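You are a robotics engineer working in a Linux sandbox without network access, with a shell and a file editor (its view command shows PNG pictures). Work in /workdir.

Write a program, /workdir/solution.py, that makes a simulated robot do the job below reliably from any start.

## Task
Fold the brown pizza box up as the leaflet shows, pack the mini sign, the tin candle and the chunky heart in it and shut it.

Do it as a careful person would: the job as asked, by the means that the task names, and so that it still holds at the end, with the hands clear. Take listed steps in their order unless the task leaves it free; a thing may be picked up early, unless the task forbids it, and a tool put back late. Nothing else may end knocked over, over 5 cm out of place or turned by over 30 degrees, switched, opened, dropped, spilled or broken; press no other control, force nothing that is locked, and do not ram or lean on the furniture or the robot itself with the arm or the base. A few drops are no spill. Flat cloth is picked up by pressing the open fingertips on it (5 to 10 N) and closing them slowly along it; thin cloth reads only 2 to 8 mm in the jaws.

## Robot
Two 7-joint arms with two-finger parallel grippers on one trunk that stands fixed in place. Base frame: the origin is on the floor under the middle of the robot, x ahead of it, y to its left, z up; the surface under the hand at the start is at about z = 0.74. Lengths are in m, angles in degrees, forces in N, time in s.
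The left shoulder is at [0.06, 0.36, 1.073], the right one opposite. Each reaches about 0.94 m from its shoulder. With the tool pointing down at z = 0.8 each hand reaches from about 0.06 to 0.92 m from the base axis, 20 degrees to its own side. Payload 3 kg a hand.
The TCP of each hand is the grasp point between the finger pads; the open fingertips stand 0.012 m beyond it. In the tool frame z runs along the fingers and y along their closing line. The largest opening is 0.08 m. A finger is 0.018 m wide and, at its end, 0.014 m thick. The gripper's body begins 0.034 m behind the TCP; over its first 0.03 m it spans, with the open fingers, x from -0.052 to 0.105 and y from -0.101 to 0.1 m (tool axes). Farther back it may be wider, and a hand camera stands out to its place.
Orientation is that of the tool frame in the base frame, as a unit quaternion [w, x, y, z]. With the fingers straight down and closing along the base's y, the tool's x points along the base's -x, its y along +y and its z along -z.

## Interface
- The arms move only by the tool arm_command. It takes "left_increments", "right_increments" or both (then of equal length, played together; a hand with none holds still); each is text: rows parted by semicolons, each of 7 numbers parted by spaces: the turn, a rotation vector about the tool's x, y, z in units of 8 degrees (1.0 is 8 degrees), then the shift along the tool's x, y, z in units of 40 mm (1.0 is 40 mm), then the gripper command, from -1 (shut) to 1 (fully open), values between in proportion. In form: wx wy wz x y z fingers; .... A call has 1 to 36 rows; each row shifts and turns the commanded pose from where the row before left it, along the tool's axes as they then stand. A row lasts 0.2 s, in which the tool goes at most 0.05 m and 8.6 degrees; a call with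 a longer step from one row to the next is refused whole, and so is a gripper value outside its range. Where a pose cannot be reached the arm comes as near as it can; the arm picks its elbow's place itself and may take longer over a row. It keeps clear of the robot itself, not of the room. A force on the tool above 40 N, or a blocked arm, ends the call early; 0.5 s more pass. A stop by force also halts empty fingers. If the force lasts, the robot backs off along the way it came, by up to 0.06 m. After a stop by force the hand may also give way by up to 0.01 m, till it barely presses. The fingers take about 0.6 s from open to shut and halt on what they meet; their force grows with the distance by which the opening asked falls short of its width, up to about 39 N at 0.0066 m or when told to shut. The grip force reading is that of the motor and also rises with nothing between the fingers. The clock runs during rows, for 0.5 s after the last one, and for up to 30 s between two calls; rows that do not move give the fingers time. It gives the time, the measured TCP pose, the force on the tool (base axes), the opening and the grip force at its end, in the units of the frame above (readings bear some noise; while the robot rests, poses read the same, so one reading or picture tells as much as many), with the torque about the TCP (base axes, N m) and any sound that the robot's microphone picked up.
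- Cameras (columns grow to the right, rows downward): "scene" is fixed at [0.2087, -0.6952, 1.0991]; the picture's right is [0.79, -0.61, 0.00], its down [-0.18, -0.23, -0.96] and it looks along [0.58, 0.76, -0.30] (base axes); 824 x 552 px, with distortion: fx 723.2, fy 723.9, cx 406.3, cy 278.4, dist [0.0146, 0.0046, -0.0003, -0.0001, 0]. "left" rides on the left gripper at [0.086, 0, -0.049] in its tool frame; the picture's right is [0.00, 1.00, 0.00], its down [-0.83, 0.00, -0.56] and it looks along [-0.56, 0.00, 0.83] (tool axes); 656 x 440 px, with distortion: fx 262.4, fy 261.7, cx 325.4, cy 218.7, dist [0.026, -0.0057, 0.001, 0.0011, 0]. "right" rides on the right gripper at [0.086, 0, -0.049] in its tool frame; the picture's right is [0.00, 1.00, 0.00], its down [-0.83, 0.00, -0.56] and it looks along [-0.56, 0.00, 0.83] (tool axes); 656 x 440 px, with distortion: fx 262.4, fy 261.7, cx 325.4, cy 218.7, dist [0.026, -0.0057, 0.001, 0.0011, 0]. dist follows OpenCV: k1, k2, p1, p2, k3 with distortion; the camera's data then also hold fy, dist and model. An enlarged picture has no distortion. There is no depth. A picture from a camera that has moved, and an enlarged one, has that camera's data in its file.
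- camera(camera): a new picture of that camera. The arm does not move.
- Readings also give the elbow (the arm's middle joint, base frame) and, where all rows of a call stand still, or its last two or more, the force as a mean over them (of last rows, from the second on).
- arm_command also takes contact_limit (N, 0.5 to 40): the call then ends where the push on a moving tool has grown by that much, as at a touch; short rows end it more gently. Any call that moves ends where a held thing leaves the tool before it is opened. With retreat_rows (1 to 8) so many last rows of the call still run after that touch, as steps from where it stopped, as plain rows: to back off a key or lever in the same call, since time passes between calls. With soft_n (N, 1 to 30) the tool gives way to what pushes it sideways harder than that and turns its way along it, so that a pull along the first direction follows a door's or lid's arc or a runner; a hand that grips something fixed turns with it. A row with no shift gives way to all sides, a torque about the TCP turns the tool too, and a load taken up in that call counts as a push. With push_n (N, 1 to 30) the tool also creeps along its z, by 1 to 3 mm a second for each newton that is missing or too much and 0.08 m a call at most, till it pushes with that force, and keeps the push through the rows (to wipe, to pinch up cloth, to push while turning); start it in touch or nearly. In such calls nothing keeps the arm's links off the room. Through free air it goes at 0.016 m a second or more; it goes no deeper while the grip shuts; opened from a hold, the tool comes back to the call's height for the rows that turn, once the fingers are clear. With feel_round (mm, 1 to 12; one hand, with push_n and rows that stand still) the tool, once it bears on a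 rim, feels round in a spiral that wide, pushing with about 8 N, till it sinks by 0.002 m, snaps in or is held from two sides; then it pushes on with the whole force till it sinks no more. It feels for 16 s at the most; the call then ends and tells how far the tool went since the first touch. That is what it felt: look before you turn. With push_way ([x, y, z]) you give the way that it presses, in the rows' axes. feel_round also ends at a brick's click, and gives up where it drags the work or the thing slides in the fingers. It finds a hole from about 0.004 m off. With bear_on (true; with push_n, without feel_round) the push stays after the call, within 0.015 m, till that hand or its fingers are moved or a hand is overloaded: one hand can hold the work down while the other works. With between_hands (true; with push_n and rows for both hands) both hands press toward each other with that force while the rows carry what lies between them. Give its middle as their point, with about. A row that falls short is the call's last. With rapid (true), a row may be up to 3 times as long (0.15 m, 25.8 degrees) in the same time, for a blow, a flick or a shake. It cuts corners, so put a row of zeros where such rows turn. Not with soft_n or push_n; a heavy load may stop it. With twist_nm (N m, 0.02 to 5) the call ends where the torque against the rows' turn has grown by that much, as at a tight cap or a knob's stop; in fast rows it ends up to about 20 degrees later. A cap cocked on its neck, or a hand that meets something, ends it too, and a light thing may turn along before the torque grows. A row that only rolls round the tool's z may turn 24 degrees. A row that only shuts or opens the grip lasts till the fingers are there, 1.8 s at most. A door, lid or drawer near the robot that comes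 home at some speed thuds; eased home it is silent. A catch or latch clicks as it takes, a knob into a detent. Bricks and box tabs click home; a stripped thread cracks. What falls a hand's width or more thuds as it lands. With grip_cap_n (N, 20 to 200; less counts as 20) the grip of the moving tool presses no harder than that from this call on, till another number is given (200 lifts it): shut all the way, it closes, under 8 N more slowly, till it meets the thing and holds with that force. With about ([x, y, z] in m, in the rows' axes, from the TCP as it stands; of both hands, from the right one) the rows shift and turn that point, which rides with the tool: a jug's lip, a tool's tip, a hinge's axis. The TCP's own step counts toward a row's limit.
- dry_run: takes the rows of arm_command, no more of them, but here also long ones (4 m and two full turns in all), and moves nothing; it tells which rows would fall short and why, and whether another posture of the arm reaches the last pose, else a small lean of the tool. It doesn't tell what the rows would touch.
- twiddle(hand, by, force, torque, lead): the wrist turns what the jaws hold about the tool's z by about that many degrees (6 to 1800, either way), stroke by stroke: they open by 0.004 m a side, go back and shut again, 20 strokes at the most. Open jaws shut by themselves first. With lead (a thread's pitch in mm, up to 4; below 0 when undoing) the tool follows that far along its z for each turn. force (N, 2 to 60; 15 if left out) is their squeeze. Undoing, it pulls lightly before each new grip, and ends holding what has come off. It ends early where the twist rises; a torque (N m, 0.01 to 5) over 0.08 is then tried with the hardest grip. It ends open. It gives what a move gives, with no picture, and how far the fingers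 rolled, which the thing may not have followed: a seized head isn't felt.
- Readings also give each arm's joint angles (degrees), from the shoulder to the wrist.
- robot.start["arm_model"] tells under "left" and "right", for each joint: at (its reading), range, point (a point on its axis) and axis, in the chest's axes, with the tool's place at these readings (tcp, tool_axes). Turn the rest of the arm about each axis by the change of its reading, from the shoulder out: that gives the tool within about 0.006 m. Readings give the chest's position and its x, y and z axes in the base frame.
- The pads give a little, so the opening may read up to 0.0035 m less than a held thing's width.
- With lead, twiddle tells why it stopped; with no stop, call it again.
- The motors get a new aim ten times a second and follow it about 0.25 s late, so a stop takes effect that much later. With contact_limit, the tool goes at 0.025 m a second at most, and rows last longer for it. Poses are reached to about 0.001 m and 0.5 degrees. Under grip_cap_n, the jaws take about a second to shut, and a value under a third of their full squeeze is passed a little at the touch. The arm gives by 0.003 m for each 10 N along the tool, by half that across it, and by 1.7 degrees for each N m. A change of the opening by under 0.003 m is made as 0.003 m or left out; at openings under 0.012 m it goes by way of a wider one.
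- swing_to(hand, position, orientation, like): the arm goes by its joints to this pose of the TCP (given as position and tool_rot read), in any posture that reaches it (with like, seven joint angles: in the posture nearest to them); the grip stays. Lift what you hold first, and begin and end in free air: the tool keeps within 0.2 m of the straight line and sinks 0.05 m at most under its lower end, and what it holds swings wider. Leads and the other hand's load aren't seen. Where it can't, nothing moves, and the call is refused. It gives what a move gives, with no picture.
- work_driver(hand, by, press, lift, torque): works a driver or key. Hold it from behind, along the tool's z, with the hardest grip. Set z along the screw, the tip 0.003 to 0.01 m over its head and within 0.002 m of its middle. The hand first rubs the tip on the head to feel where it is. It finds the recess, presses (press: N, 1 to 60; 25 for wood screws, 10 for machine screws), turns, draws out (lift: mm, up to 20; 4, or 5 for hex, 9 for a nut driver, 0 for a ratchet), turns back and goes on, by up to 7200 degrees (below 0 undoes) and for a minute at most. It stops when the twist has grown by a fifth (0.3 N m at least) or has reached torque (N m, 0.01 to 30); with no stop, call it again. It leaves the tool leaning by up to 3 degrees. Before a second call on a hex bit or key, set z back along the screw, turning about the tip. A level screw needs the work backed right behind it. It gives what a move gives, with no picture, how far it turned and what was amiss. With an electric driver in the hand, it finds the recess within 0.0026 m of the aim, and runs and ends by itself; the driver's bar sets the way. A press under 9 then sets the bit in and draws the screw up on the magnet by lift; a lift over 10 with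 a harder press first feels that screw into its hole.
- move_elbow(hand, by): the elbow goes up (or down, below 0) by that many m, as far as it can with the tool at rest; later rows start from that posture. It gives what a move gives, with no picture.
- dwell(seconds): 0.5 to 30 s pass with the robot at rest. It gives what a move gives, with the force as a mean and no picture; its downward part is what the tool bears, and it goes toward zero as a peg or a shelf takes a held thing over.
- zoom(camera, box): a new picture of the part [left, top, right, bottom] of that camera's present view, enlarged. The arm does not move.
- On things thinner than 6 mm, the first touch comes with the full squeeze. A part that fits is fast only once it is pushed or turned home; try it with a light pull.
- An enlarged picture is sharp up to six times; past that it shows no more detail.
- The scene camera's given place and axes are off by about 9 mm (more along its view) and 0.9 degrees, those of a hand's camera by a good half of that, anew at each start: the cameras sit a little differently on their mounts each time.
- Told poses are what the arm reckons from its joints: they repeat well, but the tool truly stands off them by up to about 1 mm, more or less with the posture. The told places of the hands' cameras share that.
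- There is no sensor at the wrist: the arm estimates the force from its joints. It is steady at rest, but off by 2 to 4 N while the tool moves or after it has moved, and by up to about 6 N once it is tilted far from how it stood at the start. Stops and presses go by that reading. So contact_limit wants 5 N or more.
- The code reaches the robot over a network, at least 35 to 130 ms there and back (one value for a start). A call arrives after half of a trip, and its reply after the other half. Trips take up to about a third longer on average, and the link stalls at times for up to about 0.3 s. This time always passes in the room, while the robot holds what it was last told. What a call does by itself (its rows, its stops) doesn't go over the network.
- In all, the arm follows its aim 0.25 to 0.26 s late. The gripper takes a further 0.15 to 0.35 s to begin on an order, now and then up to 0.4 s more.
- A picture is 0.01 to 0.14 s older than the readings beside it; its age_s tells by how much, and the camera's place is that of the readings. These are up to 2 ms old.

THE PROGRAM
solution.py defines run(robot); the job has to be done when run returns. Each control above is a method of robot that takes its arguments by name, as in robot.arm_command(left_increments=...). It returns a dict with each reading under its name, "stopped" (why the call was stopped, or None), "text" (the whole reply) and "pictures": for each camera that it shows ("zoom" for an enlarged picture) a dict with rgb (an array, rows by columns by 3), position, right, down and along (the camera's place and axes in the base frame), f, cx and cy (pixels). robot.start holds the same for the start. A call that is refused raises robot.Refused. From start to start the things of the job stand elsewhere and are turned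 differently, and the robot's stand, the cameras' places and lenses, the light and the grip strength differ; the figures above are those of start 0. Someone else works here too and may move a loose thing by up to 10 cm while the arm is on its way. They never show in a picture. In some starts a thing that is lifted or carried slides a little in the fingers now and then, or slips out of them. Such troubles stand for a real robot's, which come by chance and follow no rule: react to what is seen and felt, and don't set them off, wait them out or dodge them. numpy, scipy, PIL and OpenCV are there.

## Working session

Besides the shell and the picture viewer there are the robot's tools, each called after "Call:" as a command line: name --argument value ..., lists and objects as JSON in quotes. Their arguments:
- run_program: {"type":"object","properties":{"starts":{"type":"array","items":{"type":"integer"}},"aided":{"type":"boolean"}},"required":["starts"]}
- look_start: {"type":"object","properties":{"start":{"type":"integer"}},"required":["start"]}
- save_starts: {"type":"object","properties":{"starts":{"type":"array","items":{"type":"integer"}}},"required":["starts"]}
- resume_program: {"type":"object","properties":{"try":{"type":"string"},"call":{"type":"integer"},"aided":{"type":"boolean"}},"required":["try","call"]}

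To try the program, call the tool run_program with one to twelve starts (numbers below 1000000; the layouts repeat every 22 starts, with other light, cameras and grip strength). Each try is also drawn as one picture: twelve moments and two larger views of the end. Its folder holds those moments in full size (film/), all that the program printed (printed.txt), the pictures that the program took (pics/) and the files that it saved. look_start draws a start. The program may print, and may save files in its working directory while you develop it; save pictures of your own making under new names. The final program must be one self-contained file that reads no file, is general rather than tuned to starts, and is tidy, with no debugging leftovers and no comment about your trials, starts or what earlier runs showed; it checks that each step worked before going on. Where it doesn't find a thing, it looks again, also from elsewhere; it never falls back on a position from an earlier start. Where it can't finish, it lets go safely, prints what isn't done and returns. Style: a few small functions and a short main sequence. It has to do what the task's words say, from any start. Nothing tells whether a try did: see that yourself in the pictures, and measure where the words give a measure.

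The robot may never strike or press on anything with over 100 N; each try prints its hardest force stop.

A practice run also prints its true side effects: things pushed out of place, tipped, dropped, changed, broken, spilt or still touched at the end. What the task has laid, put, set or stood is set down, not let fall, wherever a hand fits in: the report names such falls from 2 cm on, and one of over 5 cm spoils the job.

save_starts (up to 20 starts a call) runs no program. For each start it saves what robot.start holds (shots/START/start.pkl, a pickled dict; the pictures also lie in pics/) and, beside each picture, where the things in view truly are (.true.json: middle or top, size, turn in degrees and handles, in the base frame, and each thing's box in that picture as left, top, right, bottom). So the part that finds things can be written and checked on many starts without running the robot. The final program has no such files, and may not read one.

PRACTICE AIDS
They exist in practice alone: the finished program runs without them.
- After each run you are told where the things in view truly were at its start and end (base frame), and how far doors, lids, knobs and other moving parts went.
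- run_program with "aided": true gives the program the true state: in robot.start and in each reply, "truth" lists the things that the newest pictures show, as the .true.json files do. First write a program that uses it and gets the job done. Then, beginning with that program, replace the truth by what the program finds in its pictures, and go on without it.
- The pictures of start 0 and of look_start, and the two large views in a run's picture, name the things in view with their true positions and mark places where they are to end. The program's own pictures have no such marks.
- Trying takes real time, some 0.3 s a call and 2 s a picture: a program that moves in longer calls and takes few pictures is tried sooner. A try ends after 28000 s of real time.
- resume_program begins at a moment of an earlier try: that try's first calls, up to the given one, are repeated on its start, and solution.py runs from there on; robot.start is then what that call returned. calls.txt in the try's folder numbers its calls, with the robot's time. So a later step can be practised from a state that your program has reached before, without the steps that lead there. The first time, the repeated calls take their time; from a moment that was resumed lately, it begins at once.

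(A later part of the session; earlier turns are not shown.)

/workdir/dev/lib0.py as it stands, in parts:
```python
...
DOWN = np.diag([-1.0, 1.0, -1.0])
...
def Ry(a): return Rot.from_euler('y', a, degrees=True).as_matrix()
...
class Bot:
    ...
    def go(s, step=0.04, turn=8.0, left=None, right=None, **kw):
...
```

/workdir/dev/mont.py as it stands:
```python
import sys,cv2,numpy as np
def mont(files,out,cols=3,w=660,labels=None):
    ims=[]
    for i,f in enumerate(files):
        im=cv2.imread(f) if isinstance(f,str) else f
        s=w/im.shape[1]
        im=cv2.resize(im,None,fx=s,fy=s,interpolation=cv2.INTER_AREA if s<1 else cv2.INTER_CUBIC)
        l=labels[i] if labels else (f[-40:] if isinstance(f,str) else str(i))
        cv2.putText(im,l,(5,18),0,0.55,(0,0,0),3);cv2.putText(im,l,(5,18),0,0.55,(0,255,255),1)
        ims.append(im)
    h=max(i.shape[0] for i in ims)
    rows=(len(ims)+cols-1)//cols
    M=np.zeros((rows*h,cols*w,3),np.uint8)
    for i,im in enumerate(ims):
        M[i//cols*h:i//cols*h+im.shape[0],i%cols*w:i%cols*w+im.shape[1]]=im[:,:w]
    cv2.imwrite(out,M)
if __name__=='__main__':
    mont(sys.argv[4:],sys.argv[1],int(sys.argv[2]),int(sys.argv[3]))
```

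Call:
run_program --starts '[21]' --aided true

```text
start 21: the program ran to its end; ended at 5 s after 9 calls; force stops 0; side effects: none; picture: runs/003_start21/film.png
truly, at the start (base frame, m): brown pizza box middle [0.665, 0.054, 0.741], turned -176.0 degrees; mini sign middle [0.921, -0.336, 0.751], turned -136.0 degrees; brown pizza box inside top [0.666, 0.052, 0.743], turned -176.0 degrees; tin candle middle [0.696, -0.377, 0.756], turned -150.0 degrees; chunky heart middle [0.674, 0.33, 0.75], turned 87.0 degrees; brown pizza box right front ear middle [0.546, 0.162, 0.741], turned to -0.0 degrees (shut 90.0, open 0.0); brown pizza box inner wall middle [0.652, 0.223, 0.741], turned to 0.0 degrees (shut 90.0, open 0.0); brown pizza box wall top middle [0.654, 0.197, 0.741], turned to -0.0 degrees (shut 90.0, open 0.0); brown pizza box front wall middle [0.657, 0.169, 0.741], turned to -0.0 degrees (shut 90.0, open 0.0); brown pizza box right side middle [0.555, 0.045, 0.741], turned to -0.0 degrees (shut 90.0, open 0.0); brown pizza box right lid wing middle [0.583, -0.183, 0.741], turned to 0.0 degrees (shut 90.0, open 0.0); brown pizza box lid flap middle [0.691, -0.277, 0.741], turned to 0.0 degrees (shut 90.0, open 0.0); brown pizza box left front ear middle [0.767, 0.179, 0.741], turned to -0.0 degrees (shut 90.0, open 0.0); brown pizza box right back ear middle [0.564, -0.07, 0.741], turned to 0.0 degrees (shut 90.0, open 0.0); brown pizza box lid middle [0.683, -0.172, 0.741], turned to 0.0 degrees (shut 90.0, open 0.0); brown pizza box left side middle [0.776, 0.062, 0.741], turned to 0.0 degrees (shut 90.0, open 0.0)
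truly, at the end (base frame, m): brown pizza box middle [0.665, 0.054, 0.741], turned -176.0 degrees; mini sign middle [0.921, -0.336, 0.751], turned -136.0 degrees; brown pizza box inside top [0.666, 0.052, 0.743], turned -176.0 degrees; tin candle middle [0.696, -0.377, 0.756], turned -150.0 degrees; chunky heart middle [0.674, 0.33, 0.75], turned 87.0 degrees; brown pizza box right side middle [0.555, 0.045, 0.741], turned to -0.0 degrees (shut 90.0, open 0.0); brown pizza box back wall middle [0.674, -0.062, 0.741], turned to -0.0 degrees (shut 90.0, open 0.0); brown pizza box left side middle [0.776, 0.062, 0.741], turned to 0.0 degrees (shut 90.0, open 0.0); brown pizza box front wall middle [0.657, 0.169, 0.741], turned to -0.0 degrees (shut 90.0, open 0.0); brown pizza box wall top middle [0.654, 0.197, 0.741], turned to -0.0 degrees (shut 90.0, open 0.0); brown pizza box right back ear middle [0.564, -0.07, 0.741], turned to 0.0 degrees (shut 90.0, open 0.0); brown pizza box right front ear middle [0.546, 0.162, 0.741], turned to -0.0 degrees (shut 90.0, open 0.0); brown pizza box left back ear middle [0.784, -0.053, 0.741], turned to 0.0 degrees (shut 90.0, open 0.0); brown pizza box left front ear middle [0.767, 0.179, 0.741], turned to -0.0 degrees (shut 90.0, open 0.0); brown pizza box inner wall middle [0.652, 0.223, 0.741], turned to 0.0 degrees (shut 90.0, open 0.0); brown pizza box right lid wing middle [0.583, -0.183, 0.741], turned to 0.0 degrees (shut 90.0, open 0.0)
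truly, parts that move: brown pizza box right front ear turns from 90 (shut) to 0 (open) degrees: -0 at the start, -0 to -0 on the way, -0 at the end; brown pizza box inner wall turns from 90 (shut) to 0 (open) degrees: 0 at the start, 0 to 0 on the way, 0 at the end; brown pizza box wall top turns from 90 (shut) to 0 (open) degrees: -0 at the start, -0 to -0 on the way, -0 at the end; brown pizza box front wall turns from 90 (shut) to 0 (open) degrees: -0 at the start, -0 to -0 on the way, -0 at the end; brown pizza box right side turns from 90 (shut) to 0 (open) degrees: -0 at the start, -0 to -0 on the way, -0 at the end; brown pizza box right lid wing turns from 90 (shut) to 0 (open) degrees: 0 at the start, 0 to 0 on the way, 0 at the end; brown pizza box lid flap turns from 90 (shut) to 0 (open) degrees: 0 at the start, 0 to 0 on the way, 0 at the end; brown pizza box left front ear turns from 90 (shut) to 0 (open) degrees: -0 at the start, -0 to -0 on the way, -0 at the end
50.0, 'tilt': 0, 'foot_top_z': [0.74, 0.772]}
{'name': 'chunky heart', 'centre': [0.674, 0.33, 0.75], 'size': [0.056, 0.051, 0.02], 'yaw': 87.0, 'tilt': 0, 'foot_top_z': [0.74, 0.76]}
{'name': 'brown pizza box right side', 'centre': [0.555, 0.045, 0.741], 'moves': 'turns', 'axis': [-0.08, 1.0, 0.0], 'pivot': [0.579, 0.047, 0.741], 'now': -0.0, 'shut_open': [90.0, 0.0]}
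{'name': 'brown pizza box back wall', 'centre': [0.674, -0.062, 0.741], 'moves': 'turns', 'axis': [-1.0, -0.08, 0.0], 'pivot': [0.673, -0.038, 0.741], 'now': -0.0, 'shut_open': [90.0, 0.0]}
{'name': 'brown pizza box left side', 'centre': [0.776, 0.062, 0.741], 'moves': 'turns', 'axis': [0.08, -1.0, 0.0], 'pivot': [0.752, 0.06, 0.741], 'now': 0.0, 'shut_open': [90.0, 0.0]}
{'name': 'brown pizza box front wall', 'centre': [0.657, 0.169, 0.741], 'moves': 'turns', 'axis': [1.0, 0.08, 0.0], 'pivot': [0.658, 0.145, 0.741], 'now': -0.0, 'shut_open': [90.0, 0.0]}
{'name': 'brown pizza box wall top', 'centre': [0.654, 0.197, 0.741], 'moves': 'turns', 'axis': [1.0, 0.08, 0.0], 'pivot': [0.655, 0.193, 0.741], 'now': -0.0, 'shut_open': [90.0, 0.0]}
{'name': 'brown pizza box right back ear', 'centre': [0.564, -0.07, 0.741], 'handles': [[0.57, -0.09, 0.741]], 'moves': 'turns', 'axis': [-1.0, -0.08, 0.0], 'pivot': [0.561, -0.043, 0.741], 'now': 0.0, 'shut_open': [90.0, 0.0]}
{'name': 'brown pizza box right front ear', 'centre': [0.546, 0.162, 0.741], 'handles': [[0.549, 0.185, 0.741]], 'moves': 'turns', 'axis': [1.0, 0.08, 0.0], 'pivot': [0.548, 0.133, 0.741], 'now': -0.0, 'shut_open': [90.0, 0.0]}
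{'name': 'brown pizza box left back ear', 'centre': [0.784, -0.053, 0.741], 'handles': [[0.776, -0.074, 0.741]], 'moves': 'turns', 'axis': [-1.0, -0.08, 0.0], 'pivot': [0.783, -0.026, 0.741], 'now': 0.0, 'shut_open': [90.0, 0.0]}
{'name': 'brown pizza box left front ear', 'centre': [0.767, 0.179, 0.741], 'handles': [[0.755, 0.201, 0.741]], 'moves': 'turns', 'axis': [1.0, 0.08, 0.0], 'pivot': [0.77, 0.15, 0.741], 'now': -0.0, 'shut_open': [90.0, 0.0]}
{'name': 'brown pizza box inner wall', 'centre': [0.652, 0.223, 0.741], 'handles': [[0.651, 0.239, 0.741]], 'moves': 'turns', 'axis': [1.0, 0.08, 0.0], 'pivot': [0.654, 0.2, 0.741], 'now': 0.0, 'shut_open': [90.0, 0.0]}
{'name': 'brown pizza box right lid wing', 'centre': [0.583, -0.183, 0.741], 'handles': [[0.57, -0.195, 0.741]], 'moves': 'turns', 'axis': [-0.08, 1.0, 0.0], 'pivot': [0.601, -0.178, 0.741], 'now': 0.0, 'shut_open': [90.0, 0.0]}
['Refused', 'start']
```

```bash
cd /workdir; ls runs/003_start21 runs/003_start21/*/; cat runs/003_start21/calls.txt; grep -v "^{'name" runs/003_start21/printed.txt | cut -c1-600 | head -70
```

```text
runs/003_start21:
calls.txt
film
film.png
pics
printed.txt
solution.py

runs/003_start21/film/:
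00_0s.png
01_0s.png
02_0s.png
03_0s.png
04_0s.png
05_0s.png
06_5s.png
07_5s.png
08_5s.png
09_5s.png
10_5s.png
11_5s.png

runs/003_start21/pics/:
000_left.json
000_left.png
000_right.json
000_right.png
000_scene.json
000_scene.png
002_left.json
002_left.png
003_zoom.json
003_zoom.png
004_zoom.json
004_zoom.png
005_zoom.json
005_zoom.png
006_zoom.json
006_zoom.png
007_zoom.json
007_zoom.png
009_left.json
009_left.png
1 1.6 s arm_command
2 1.6 s camera
3 1.7 s zoom
4 1.8 s zoom
5 1.9 s zoom
6 2.0 s zoom
7 2.1 s zoom
8 4.5 s arm_command
9 4.6 s camera
time: 1.6
left_position: [0.7002, 0.0996, 0.9997]
left_tool_rot: [0.215, -0.001, 0.977, 0.003]
left_wrist_force: [-0.9, 0.4, -0.7]
left_torque: [-0.09, -0.02, 0.03]
left_width: 0.08
left_finger_force: 0.0
left_joint angles: [20.6, 20.0, 2.4, 109.8, -21.8, 29.0, 39.8]
left_elbow: [0.2321, 0.292, 1.342]
right_position: [0.5495, -0.3005, 1.0502]
right_tool_rot: [0.0, -0.001, 1.0, 0.0]
right_wrist_force: [0.8, 1.4, -2.0]
right_torque: [-0.14, 0.25, -0.11]
right_width: 0.08
right_finger_force: 0.2
right_joint angles: [3.5, -7.9, 3.3, 130.9, 0.5, 57.0, 6.5]
right_elbow: [0.098, -0.353, 1.3969]
left joints allow a turn about the tool's z of: [270.0, -130.0]
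right joints allow a turn about the tool's z of: [110.0, -210.0]
chest position: [-0.0001, 0.0002, 1.073]
chest axes: [[1.0, 0.0, 0.0001], [0.0, 1.0, -0.0001], [-0.0001, 0.0001, 1.0]]
dict_keys(['stopped', 'text', 'time', 'left_position', 'left_tool_rot', 'left_wrist_force', 'left_torque', 'left_width', 'left_finger_force', 'left_joint angles', 'left_elbow', 'right_position', 'right_tool_rot', 'right_wrist_force', 'right_torque', 'right_width', 'right_finger_force', 'right_joint angles', 'right_elbow', "left joints allow a turn about the tool's z of", "right joints allow a turn about the tool's z of", 'chest position', 'chest axes', 'truth', 'pictures'])
dict_keys([])
taken
dict_keys(['stopped', 'text', 'taken', 'truth', 'pictures'])
4.04 times; it has an f, cx and cy of its own
{'position': array([0.6012, 0.0996, 1.0086]), 'right': array([-0.001 ,  1.    ,  0.0045]), 'down': array([ 0.5123, -0.0033,  0.8588]), 'along': array([ 0.8588,  0.0031, -0.5123]), 'f': 1059.5, 'cx': 9.8, 'cy': 75.6, 'age_s': 0.043, 'rgb': (444, 656, 3)}
['Refused', 'start']
```

```bash
cd /workdir; P=runs/003_start21/pics; python3 dev/mont.py dev/m1.jpg 3 656 $P/002_left.png $P/003_zoom.png $P/004_zoom.png $P/005_zoom.png $P/006_zoom.png $P/009_left.png
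```

```text
(no output)
```

View /workdir/dev/m1.jpg

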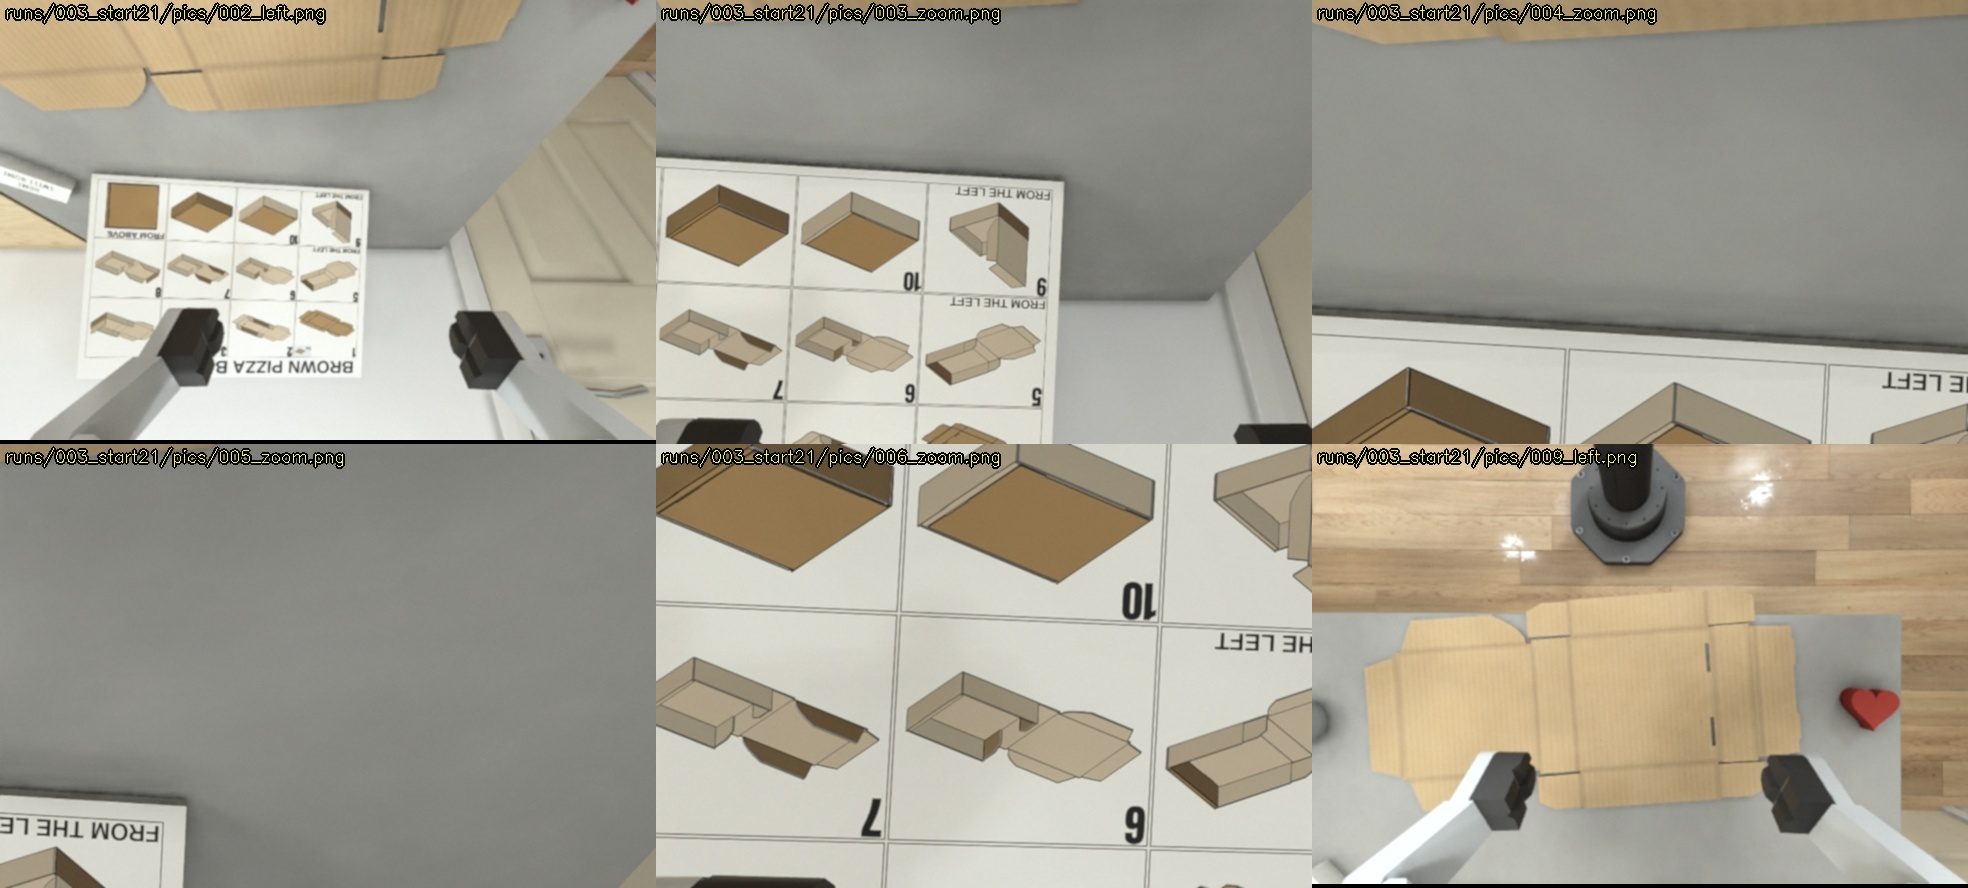

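```bash
cd /workdir; cat dev/lib0.py > solution.py; cat >> solution.py <<'E'
def run(robot):
    b = Bot(robot)
    out={}
    r = b.go(left=[([0.70,0.0,1.05], Ry(-30)@DOWN, None)], right=[([0.5,-0.4,1.05],None,None)])
    r = robot.camera(camera='left')
    pic=r['pictures']['left']
    for box in ([180,130,480,330],[180,150,330,250],[310,150,460,250],[180,220,330,320],[310,220,460,320]):
        r = robot.zoom(camera='left', box=box)
    T=[]
    for y in (0.12,-0.02,-0.18):
        r = b.go(left=[([0.77,y,0.93], Ry(34)@DOWN, None)])
        r = robot.camera(camera='left'); T+=r['truth']
        for box in ([160,60,490,280],[160,160,490,380]):
            robot.zoom(camera='left', box=box)
    json.dump({t['name']:t for t in T},open('truth.json','w'))
    # gripper views
    r = b.go(left=[([0.62,0.25,0.93], DOWN, -1)],right=[([0.6,-0.12,0.93],DOWN,-1)])
    r = b.go(left=[([0.62,0.25,0.93], DOWN, -1)]*4)
    robot.camera(camera='scene'); robot.camera(camera='left')
E
```

```text
(no output)
```

Call:
run_program --starts '[21]' --aided true

```text
start 21: the program ran to its end; ended at 12 s after 23 calls; force stops 0; side effects: none; picture: runs/004_start21/film.png
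truly, at the start (base frame, m): brown pizza box middle [0.665, 0.054, 0.741], turned -176.0 degrees; mini sign middle [0.921, -0.336, 0.751], turned -136.0 degrees; brown pizza box inside top [0.666, 0.052, 0.743], turned -176.0 degrees; tin candle middle [0.696, -0.377, 0.756], turned -150.0 degrees; chunky heart middle [0.674, 0.33, 0.75], turned 87.0 degrees; brown pizza box right front ear middle [0.546, 0.162, 0.741], turned to -0.0 degrees (shut 90.0, open 0.0); brown pizza box inner wall middle [0.652, 0.223, 0.741], turned to 0.0 degrees (shut 90.0, open 0.0); brown pizza box wall top middle [0.654, 0.197, 0.741], turned to -0.0 degrees (shut 90.0, open 0.0); brown pizza box front wall middle [0.657, 0.169, 0.741], turned to -0.0 degrees (shut 90.0, open 0.0); brown pizza box right side middle [0.555, 0.045, 0.741], turned to -0.0 degrees (shut 90.0, open 0.0); brown pizza box right lid wing middle [0.583, -0.183, 0.741], turned to 0.0 degrees (shut 90.0, open 0.0); brown pizza box lid flap middle [0.691, -0.277, 0.741], turned to 0.0 degrees (shut 90.0, open 0.0); brown pizza box left front ear middle [0.767, 0.179, 0.741], turned to -0.0 degrees (shut 90.0, open 0.0); brown pizza box right back ear middle [0.564, -0.07, 0.741], turned to 0.0 degrees (shut 90.0, open 0.0); brown pizza box lid middle [0.683, -0.172, 0.741], turned to 0.0 degrees (shut 90.0, open 0.0); brown pizza box left side middle [0.776, 0.062, 0.741], turned to 0.0 degrees (shut 90.0, open 0.0)
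truly, at the end (base frame, m): brown pizza box middle [0.665, 0.054, 0.741], turned -176.0 degrees; mini sign middle [0.921, -0.336, 0.751], turned -136.0 degrees; brown pizza box inside top [0.666, 0.052, 0.743], turned -176.0 degrees; tin candle middle [0.696, -0.377, 0.756], turned -150.0 degrees; chunky heart middle [0.674, 0.33, 0.75], turned 87.0 degrees; brown pizza box inner wall middle [0.652, 0.223, 0.741], turned to 0.0 degrees (shut 90.0, open 0.0); brown pizza box right back ear middle [0.564, -0.07, 0.741], turned to 0.0 degrees (shut 90.0, open 0.0); brown pizza box right lid wing middle [0.583, -0.183, 0.741], turned to 0.0 degrees (shut 90.0, open 0.0); brown pizza box wall top middle [0.654, 0.197, 0.741], turned to -0.0 degrees (shut 90.0, open 0.0); brown pizza box front wall middle [0.657, 0.169, 0.741], turned to -0.0 degrees (shut 90.0, open 0.0); brown pizza box back wall middle [0.674, -0.062, 0.741], turned to -0.0 degrees (shut 90.0, open 0.0); brown pizza box lid middle [0.683, -0.172, 0.741], turned to 0.0 degrees (shut 90.0, open 0.0); brown pizza box right front ear middle [0.546, 0.162, 0.741], turned to -0.0 degrees (shut 90.0, open 0.0); brown pizza box left front ear middle [0.767, 0.179, 0.741], turned to -0.0 degrees (shut 90.0, open 0.0); brown pizza box right side middle [0.555, 0.045, 0.741], turned to -0.0 degrees (shut 90.0, open 0.0); brown pizza box lid flap middle [0.691, -0.277, 0.741], turned to 0.0 degrees (shut 90.0, open 0.0)
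truly, parts that move: brown pizza box right front ear turns from 90 (shut) to 0 (open) degrees: -0 at the start, -0 to -0 on the way, -0 at the end; brown pizza box inner wall turns from 90 (shut) to 0 (open) degrees: 0 at the start, 0 to 0 on the way, 0 at the end; brown pizza box wall top turns from 90 (shut) to 0 (open) degrees: -0 at the start, -0 to -0 on the way, -0 at the end; brown pizza box front wall turns from 90 (shut) to 0 (open) degrees: -0 at the start, -0 to -0 on the way, -0 at the end; brown pizza box right side turns from 90 (shut) to 0 (open) degrees: -0 at the start, -0 to -0 on the way, -0 at the end; brown pizza box right lid wing turns from 90 (shut) to 0 (open) degrees: 0 at the start, 0 to 0 on the way, 0 at the end; brown pizza box lid flap turns from 90 (shut) to 0 (open) degrees: 0 at the start, 0 to 0 on the way, 0 at the end; brown pizza box left front ear turns from 90 (shut) to 0 (open) degrees: -0 at the start, -0 to -0 on the way, -0 at the end
```

```bash
cd /workdir; P=runs/004_start21/pics; ls runs/004_start21 $P | grep -v json; python3 - <<'E'
import cv2,sys
sys.path.insert(0,'dev')
from mont import mont
P='runs/004_start21/pics/'
mont([cv2.imread(P+f'00{i}_zoom.png')[::-1,::-1].copy() for i in (7,6,5,4)],'dev/m1.jpg',2,950)
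E
```

```text
runs/004_start21:
calls.txt
film
film.png
pics
printed.txt
solution.py

runs/004_start21/pics:
000_left.png
000_right.png
000_scene.png
002_left.png
003_zoom.png
004_zoom.png
005_zoom.png
006_zoom.png
007_zoom.png
009_left.png
010_zoom.png
011_zoom.png
014_left.png
015_zoom.png
016_zoom.png
018_left.png
019_zoom.png
020_zoom.png
024_scene.png
025_left.png
```

View /workdir/dev/m1.jpg

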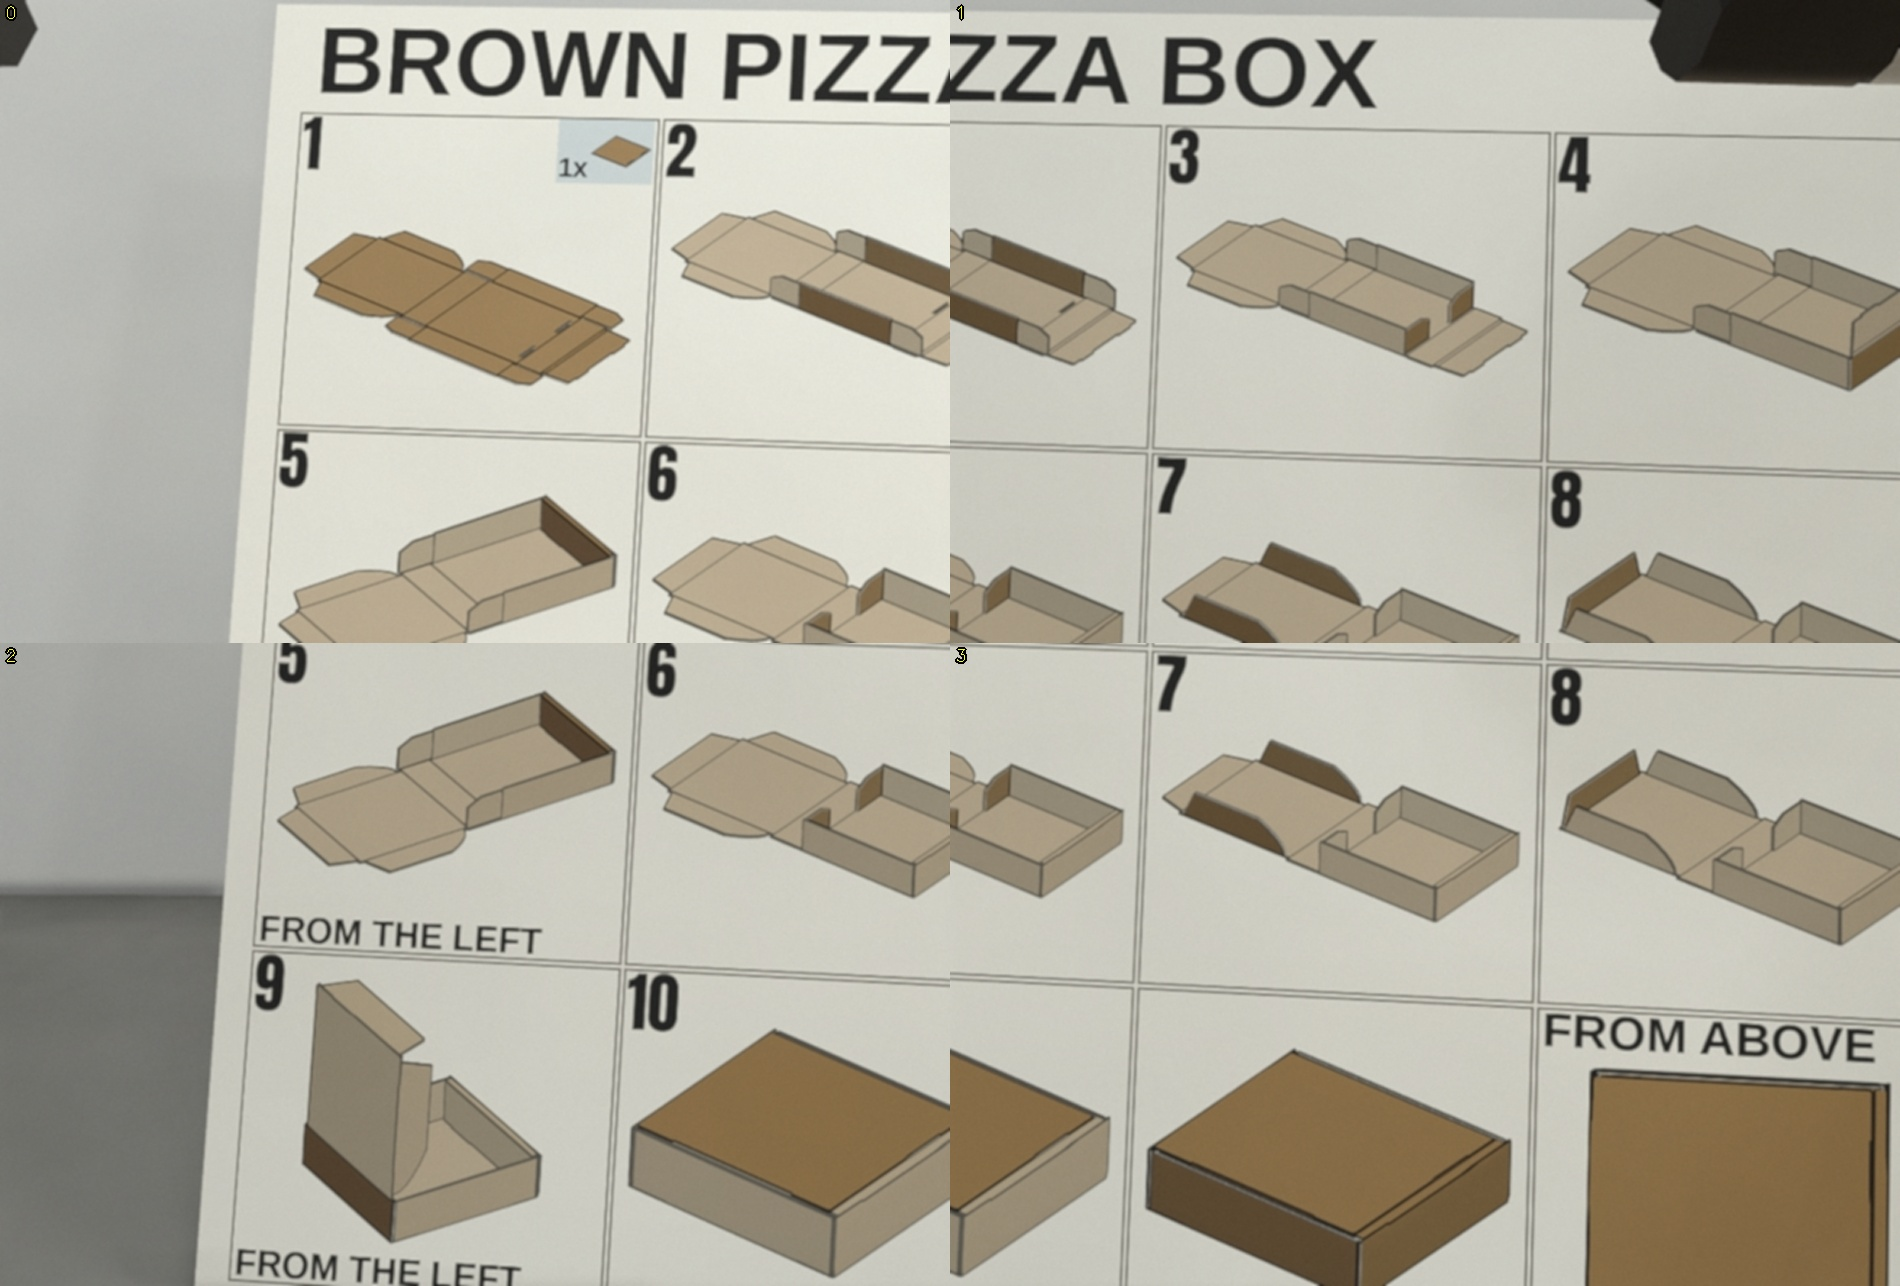

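```bash
cd /workdir; ls; cat > dev/ortho.py <<'E'
import cv2,json,numpy as np
def load(f):
    c=json.load(open(f.replace('.png','.json'))); c={k:(np.array(v) if isinstance(v,list) else v) for k,v in c.items()}
    c['rgb']=cv2.imread(f)[:,:,::-1].copy(); return c
def project(c,P):
    d=P-c['position']; z=d@c['along']; x=d@c['right']/z; y=d@c['down']/z
    if 'dist' in c:
        k1,k2,p1,p2,k3=c['dist']; r=x*x+y*y; f=1+k1*r+k2*r*r+k3*r**3
        x,y=x*f+2*p1*x*y+p2*(r+2*x*x), y*f+p1*(r+2*y*y)+2*p2*x*y
    return np.stack([x*c['f']+c['cx'],y*c.get('fy',c['f'])+c['cy']],-1)
E
python3 - <<'E'
import sys; sys.path.insert(0,'dev')
from ortho import *
import glob
print(glob.glob('runs/004_start21/*')+glob.glob('*.json'))
P='runs/004_start21/pics/'
yaw=np.radians(4.4); o=np.array([0.665,0.054,0.743])
ex=np.array([np.cos(yaw),np.sin(yaw),0]); ey=np.array([-np.sin(yaw),np.cos(yaw),0])
S=3000
u=np.arange(-0.37,0.22,1/S); v=np.arange(-0.15,0.15,1/S)
U,V=np.meshgrid(u,v)
Pw=o+U[...,None]*ey+V[...,None]*ex
out=np.zeros(U.shape+(3,),np.uint8)
for n,lo,hi in (('010',0.02,1),('011',0.02,1),('015',-0.15,0.02),('016',-0.15,0.02),('019',-1,-0.15),('020',-1,-0.15)):
    c=load(P+n+'_zoom.png'); q=project(c,Pw).astype(np.float32)
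    im=cv2.remap(c['rgb'],q[...,0],q[...,1],cv2.INTER_CUBIC)
    m=(q[...,0]>1)&(q[...,0]<654)&(q[...,1]>1)&(q[...,1]<436)&(U>lo)&(U<=hi)&(out.sum(-1)==0)
    out[m]=im[m]
out=out[:,:,::-1].copy()
for a in np.arange(-0.36,0.22,0.02):
    x=int(round((a+0.37)*S)); cv2.line(out,(x,0),(x,15),(0,255,255)); cv2.putText(out,'%d'%round(a*1000),(x-15,30),0,0.45,(0,255,255))
for a in np.arange(-0.14,0.15,0.02):
    y=int(round((a+0.15)*S)); cv2.line(out,(0,y),(15,y),(0,255,255)); cv2.putText(out,'%d'%round(a*1000),(18,y+4),0,0.45,(0,255,255))
cv2.imwrite('dev/m1.jpg',out)
T=json.load(open(glob.glob('runs/004_start21/truth.json')[0] if glob.glob('runs/004_start21/truth.json') else 'truth.json')) if glob.glob('runs/004_start21/truth.json')+glob.glob('truth.json') else {}
print(T.keys())
E
python3 - <<'E'
import json,numpy as np,collections
A=collections.defaultdict(list)
for s in range(22):
    T={}
    for c in ['scene','left','right']:
        for t in json.load(open(f'shots/{s}/pics/000_{c}.true.json'))['things']: T[t['name']]=t
    o=np.array(T['brown pizza box']['centre'])
    # yaw by least squares from the lid
    d=o-np.array(T['brown pizza box lid flap']['centre'] if 'brown pizza box lid flap' in T else T['brown pizza box lid']['centre']); ey=d/np.linalg.norm(d); ey[2]=0; ex=np.array([ey[1],-ey[0],0])
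    for n,t in T.items():
        if 'moves' in t:
            f=lambda p:[(np.array(p)-o)@ex*1000,(np.array(p)-o)@ey*1000]
            A[n].append(f(t['centre'])+f(t['pivot'])+(f(t['handles'][0]) if 'handles' in t else [0,0])+[np.array(t['axis'])@ex,np.array(t['axis'])@ey])
for n,a in A.items(): print(n.ljust(36),len(a),np.round(np.mean(a,0),1))
E
```

```text
dev
pics
runs
shots
solution.py
start0
['runs/004_start21/film', 'runs/004_start21/calls.txt', 'runs/004_start21/solution.py', 'runs/004_start21/printed.txt', 'runs/004_start21/pics', 'runs/004_start21/film.png', 'runs/004_start21/truth.json']
dict_keys(['brown pizza box', 'mini sign', 'brown pizza box inside', 'tin candle', 'chunky heart', 'brown pizza box left side', 'brown pizza box left front ear', 'brown pizza box front wall', 'brown pizza box left back ear', 'brown pizza box wall top', 'brown pizza box back wall', 'brown pizza box inner wall', 'brown pizza box right side', 'brown pizza box right front ear', 'brown pizza box right back ear', 'box leaflet'])Traceback (most recent call last):
  File "<stdin>", line 9, in <module>
KeyError: 'brown pizza box lid'
```

View /workdir/dev/m1.jpg

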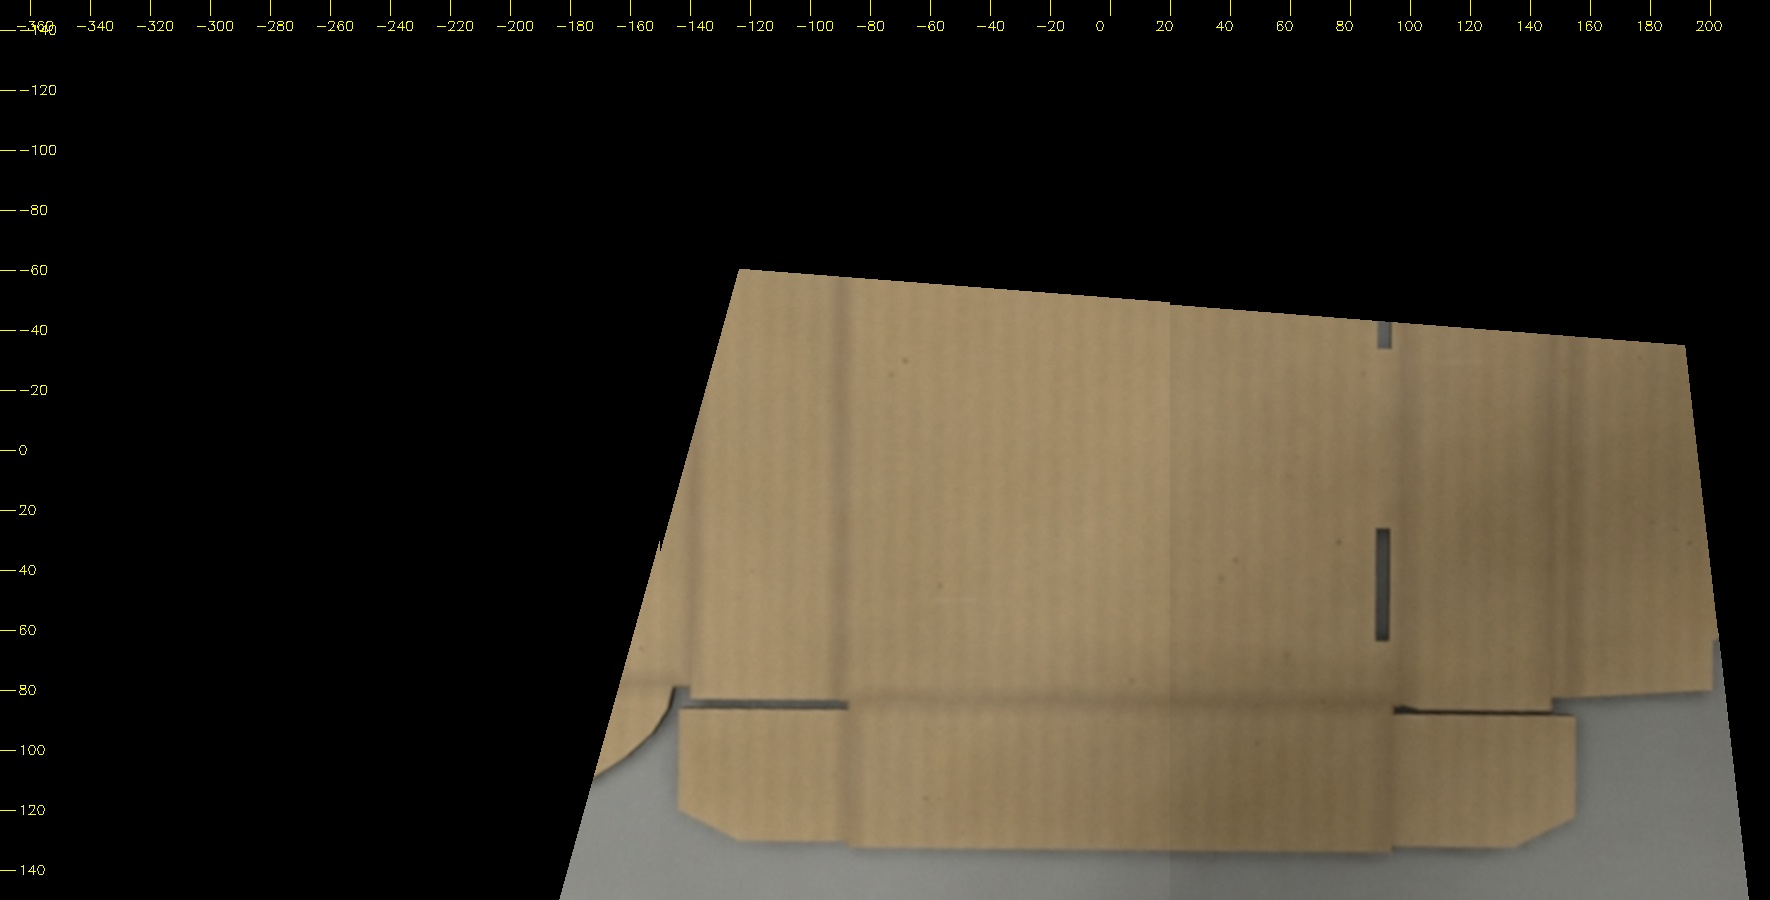

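```bash
cd /workdir; cat runs/004_start21/printed.txt runs/004_start21/calls.txt; P=runs/004_start21/pics; for i in 009 014 018 025; do cat $P/${i}_left.json; echo; done; python3 dev/mont.py dev/m1.jpg 3 656 $P/009_left.png $P/014_left.png $P/018_left.png $P/024_scene.png $P/025_left.png; python3 - <<'E'
import json,numpy as np,collections
print(json.load(open('runs/004_start21/truth.json'))['box leaflet'])
A=collections.defaultdict(list)
for s in range(22):
    T={}
    for c in ['scene','left','right']:
        for t in json.load(open(f'shots/{s}/pics/000_{c}.true.json'))['things']: T[t['name']]=t
    o=np.array(T['brown pizza box']['centre'])
    if 'brown pizza box lid flap' not in T: continue
    d=o-np.array(T['brown pizza box lid flap']['centre']); ey=d/np.linalg.norm(d); ey[2]=0; ex=np.array([ey[1],-ey[0],0])
    for n,t in T.items():
        if 'moves' in t:
            f=lambda p:[(np.array(p)-o)@ex*1000,(np.array(p)-o)@ey*1000]
            A[n].append(f(t['centre'])+f(t['pivot'])+(f(t['handles'][0]) if 'handles' in t else [0,0])+[np.array(t['axis'])@ex,np.array(t['axis'])@ey])
np.set_printoptions(suppress=True)
for n,a in A.items(): print(n.ljust(36),len(a),np.round(np.mean(a,0),1))
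E
```

```text
1 2.0 s arm_command
2 2.0 s camera
3 2.1 s zoom
4 2.2 s zoom
5 2.3 s zoom
6 2.4 s zoom
7 2.5 s zoom
8 4.5 s arm_command
9 4.6 s camera
10 4.7 s zoom
11 4.8 s zoom
12 5.7 s arm_command
13 5.8 s camera
14 5.9 s zoom
15 6.0 s zoom
16 7.0 s arm_command
17 7.0 s camera
18 7.1 s zoom
19 7.2 s zoom
20 10.6 s arm_command
21 12.0 s arm_command
22 12.1 s camera
23 12.2 s camera
{"position": [0.6808, 0.0859, 1.0342], "right": [0.0012, 1.0, -0.0036], "down": [0.9489, -0.0, 0.3155], "along": [0.3155, -0.0038, -0.9489], "f": 262.4, "cx": 325.4, "cy": 218.7, "fy": 261.7, "dist": [0.026, -0.0057, 0.001, 0.0011, 0], "model": "radial", "age_s": 0.031}
{"position": [0.6802, 0.0858, 1.0341], "right": [0.0003, 1.0, -0.0019], "down": [0.949, 0.0003, 0.3153], "along": [0.3153, -0.0019, -0.949], "f": 262.4, "cx": 325.4, "cy": 218.7, "fy": 261.7, "dist": [0.026, -0.0057, 0.001, 0.0011, 0], "model": "radial", "age_s": 0.031}
{"position": [0.679, 0.0847, 1.0337], "right": [0.001, 1.0, -0.0022], "down": [0.9489, -0.0002, 0.3156], "along": [0.3156, -0.0023, -0.9489], "f": 262.4, "cx": 325.4, "cy": 218.7, "fy": 261.7, "dist": [0.026, -0.0057, 0.001, 0.0011, 0], "model": "radial", "age_s": 0.037}
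{"position": [0.5331, 0.2499, 0.98], "right": [0.0012, 1.0, 0.0034], "down": [0.8283, -0.0029, 0.5604], "along": [0.5604, 0.0021, -0.8283], "f": 262.4, "cx": 325.4, "cy": 218.7, "fy": 261.7, "dist": [0.026, -0.0057, 0.001, 0.0011, 0], "model": "radial", "age_s": 0.041}
{'name': 'box leaflet', 'centre': [1.03, -0.05, 0.873], 'size': [0.42, 0.193, 0.265], 'yaw': -95.0, 'tilt': 0, 'foot_top_z': [0.74, 1.005]}
brown pizza box right front ear      18 [-110.4  117.4 -111.1   88.3 -106.1  140.2    1.     0. ]
brown pizza box right side           18 [-110.6    0.1  -86.6   -0.     0.     0.    -0.     1. ]
brown pizza box lid flap             18 [  -0.  -332.1   -0.1 -312.5   -0.  -344.6   -1.    -0. ]
brown pizza box lid                  17 [  -0.  -226.3    0.1 -139.6    0.     0.    -1.    -0. ]
brown pizza box right back ear       12 [-110.4 -115.3 -111.3  -88.2 -106.4 -135.7   -1.    -0. ]
brown pizza box right lid wing       17 [-100.8 -229.4  -82.  -226.4 -114.  -240.2   -0.     1. ]
brown pizza box front wall           18 [  0.  115.8   0.1  91.5   0.    0.    1.    0. ]
brown pizza box wall top             18 [  0.1 143.2   0.1 139.7   0.    0.    1.    0. ]
brown pizza box inner wall           18 [  0.2 170.    0.1 146.4   0.1 185.8   1.    0. ]
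brown pizza box left lid wing        10 [ 100.8 -229.6   81.9 -226.1  114.  -240.3    0.    -1. ]
brown pizza box back wall            13 [  -0.1 -115.8   -0.1  -91.5    0.     0.    -1.    -0. ]
brown pizza box left front ear       12 [110.6 117.5 111.4  88.2 101.  140.1   1.    0. ]
brown pizza box left side            7 [110.9  -0.2  86.7  -0.3   0.    0.   -0.   -1. ]
brown pizza box left back ear        1 [ 110.8 -115.3  111.7  -87.9  101.2 -136.3   -1.     0. ]
```

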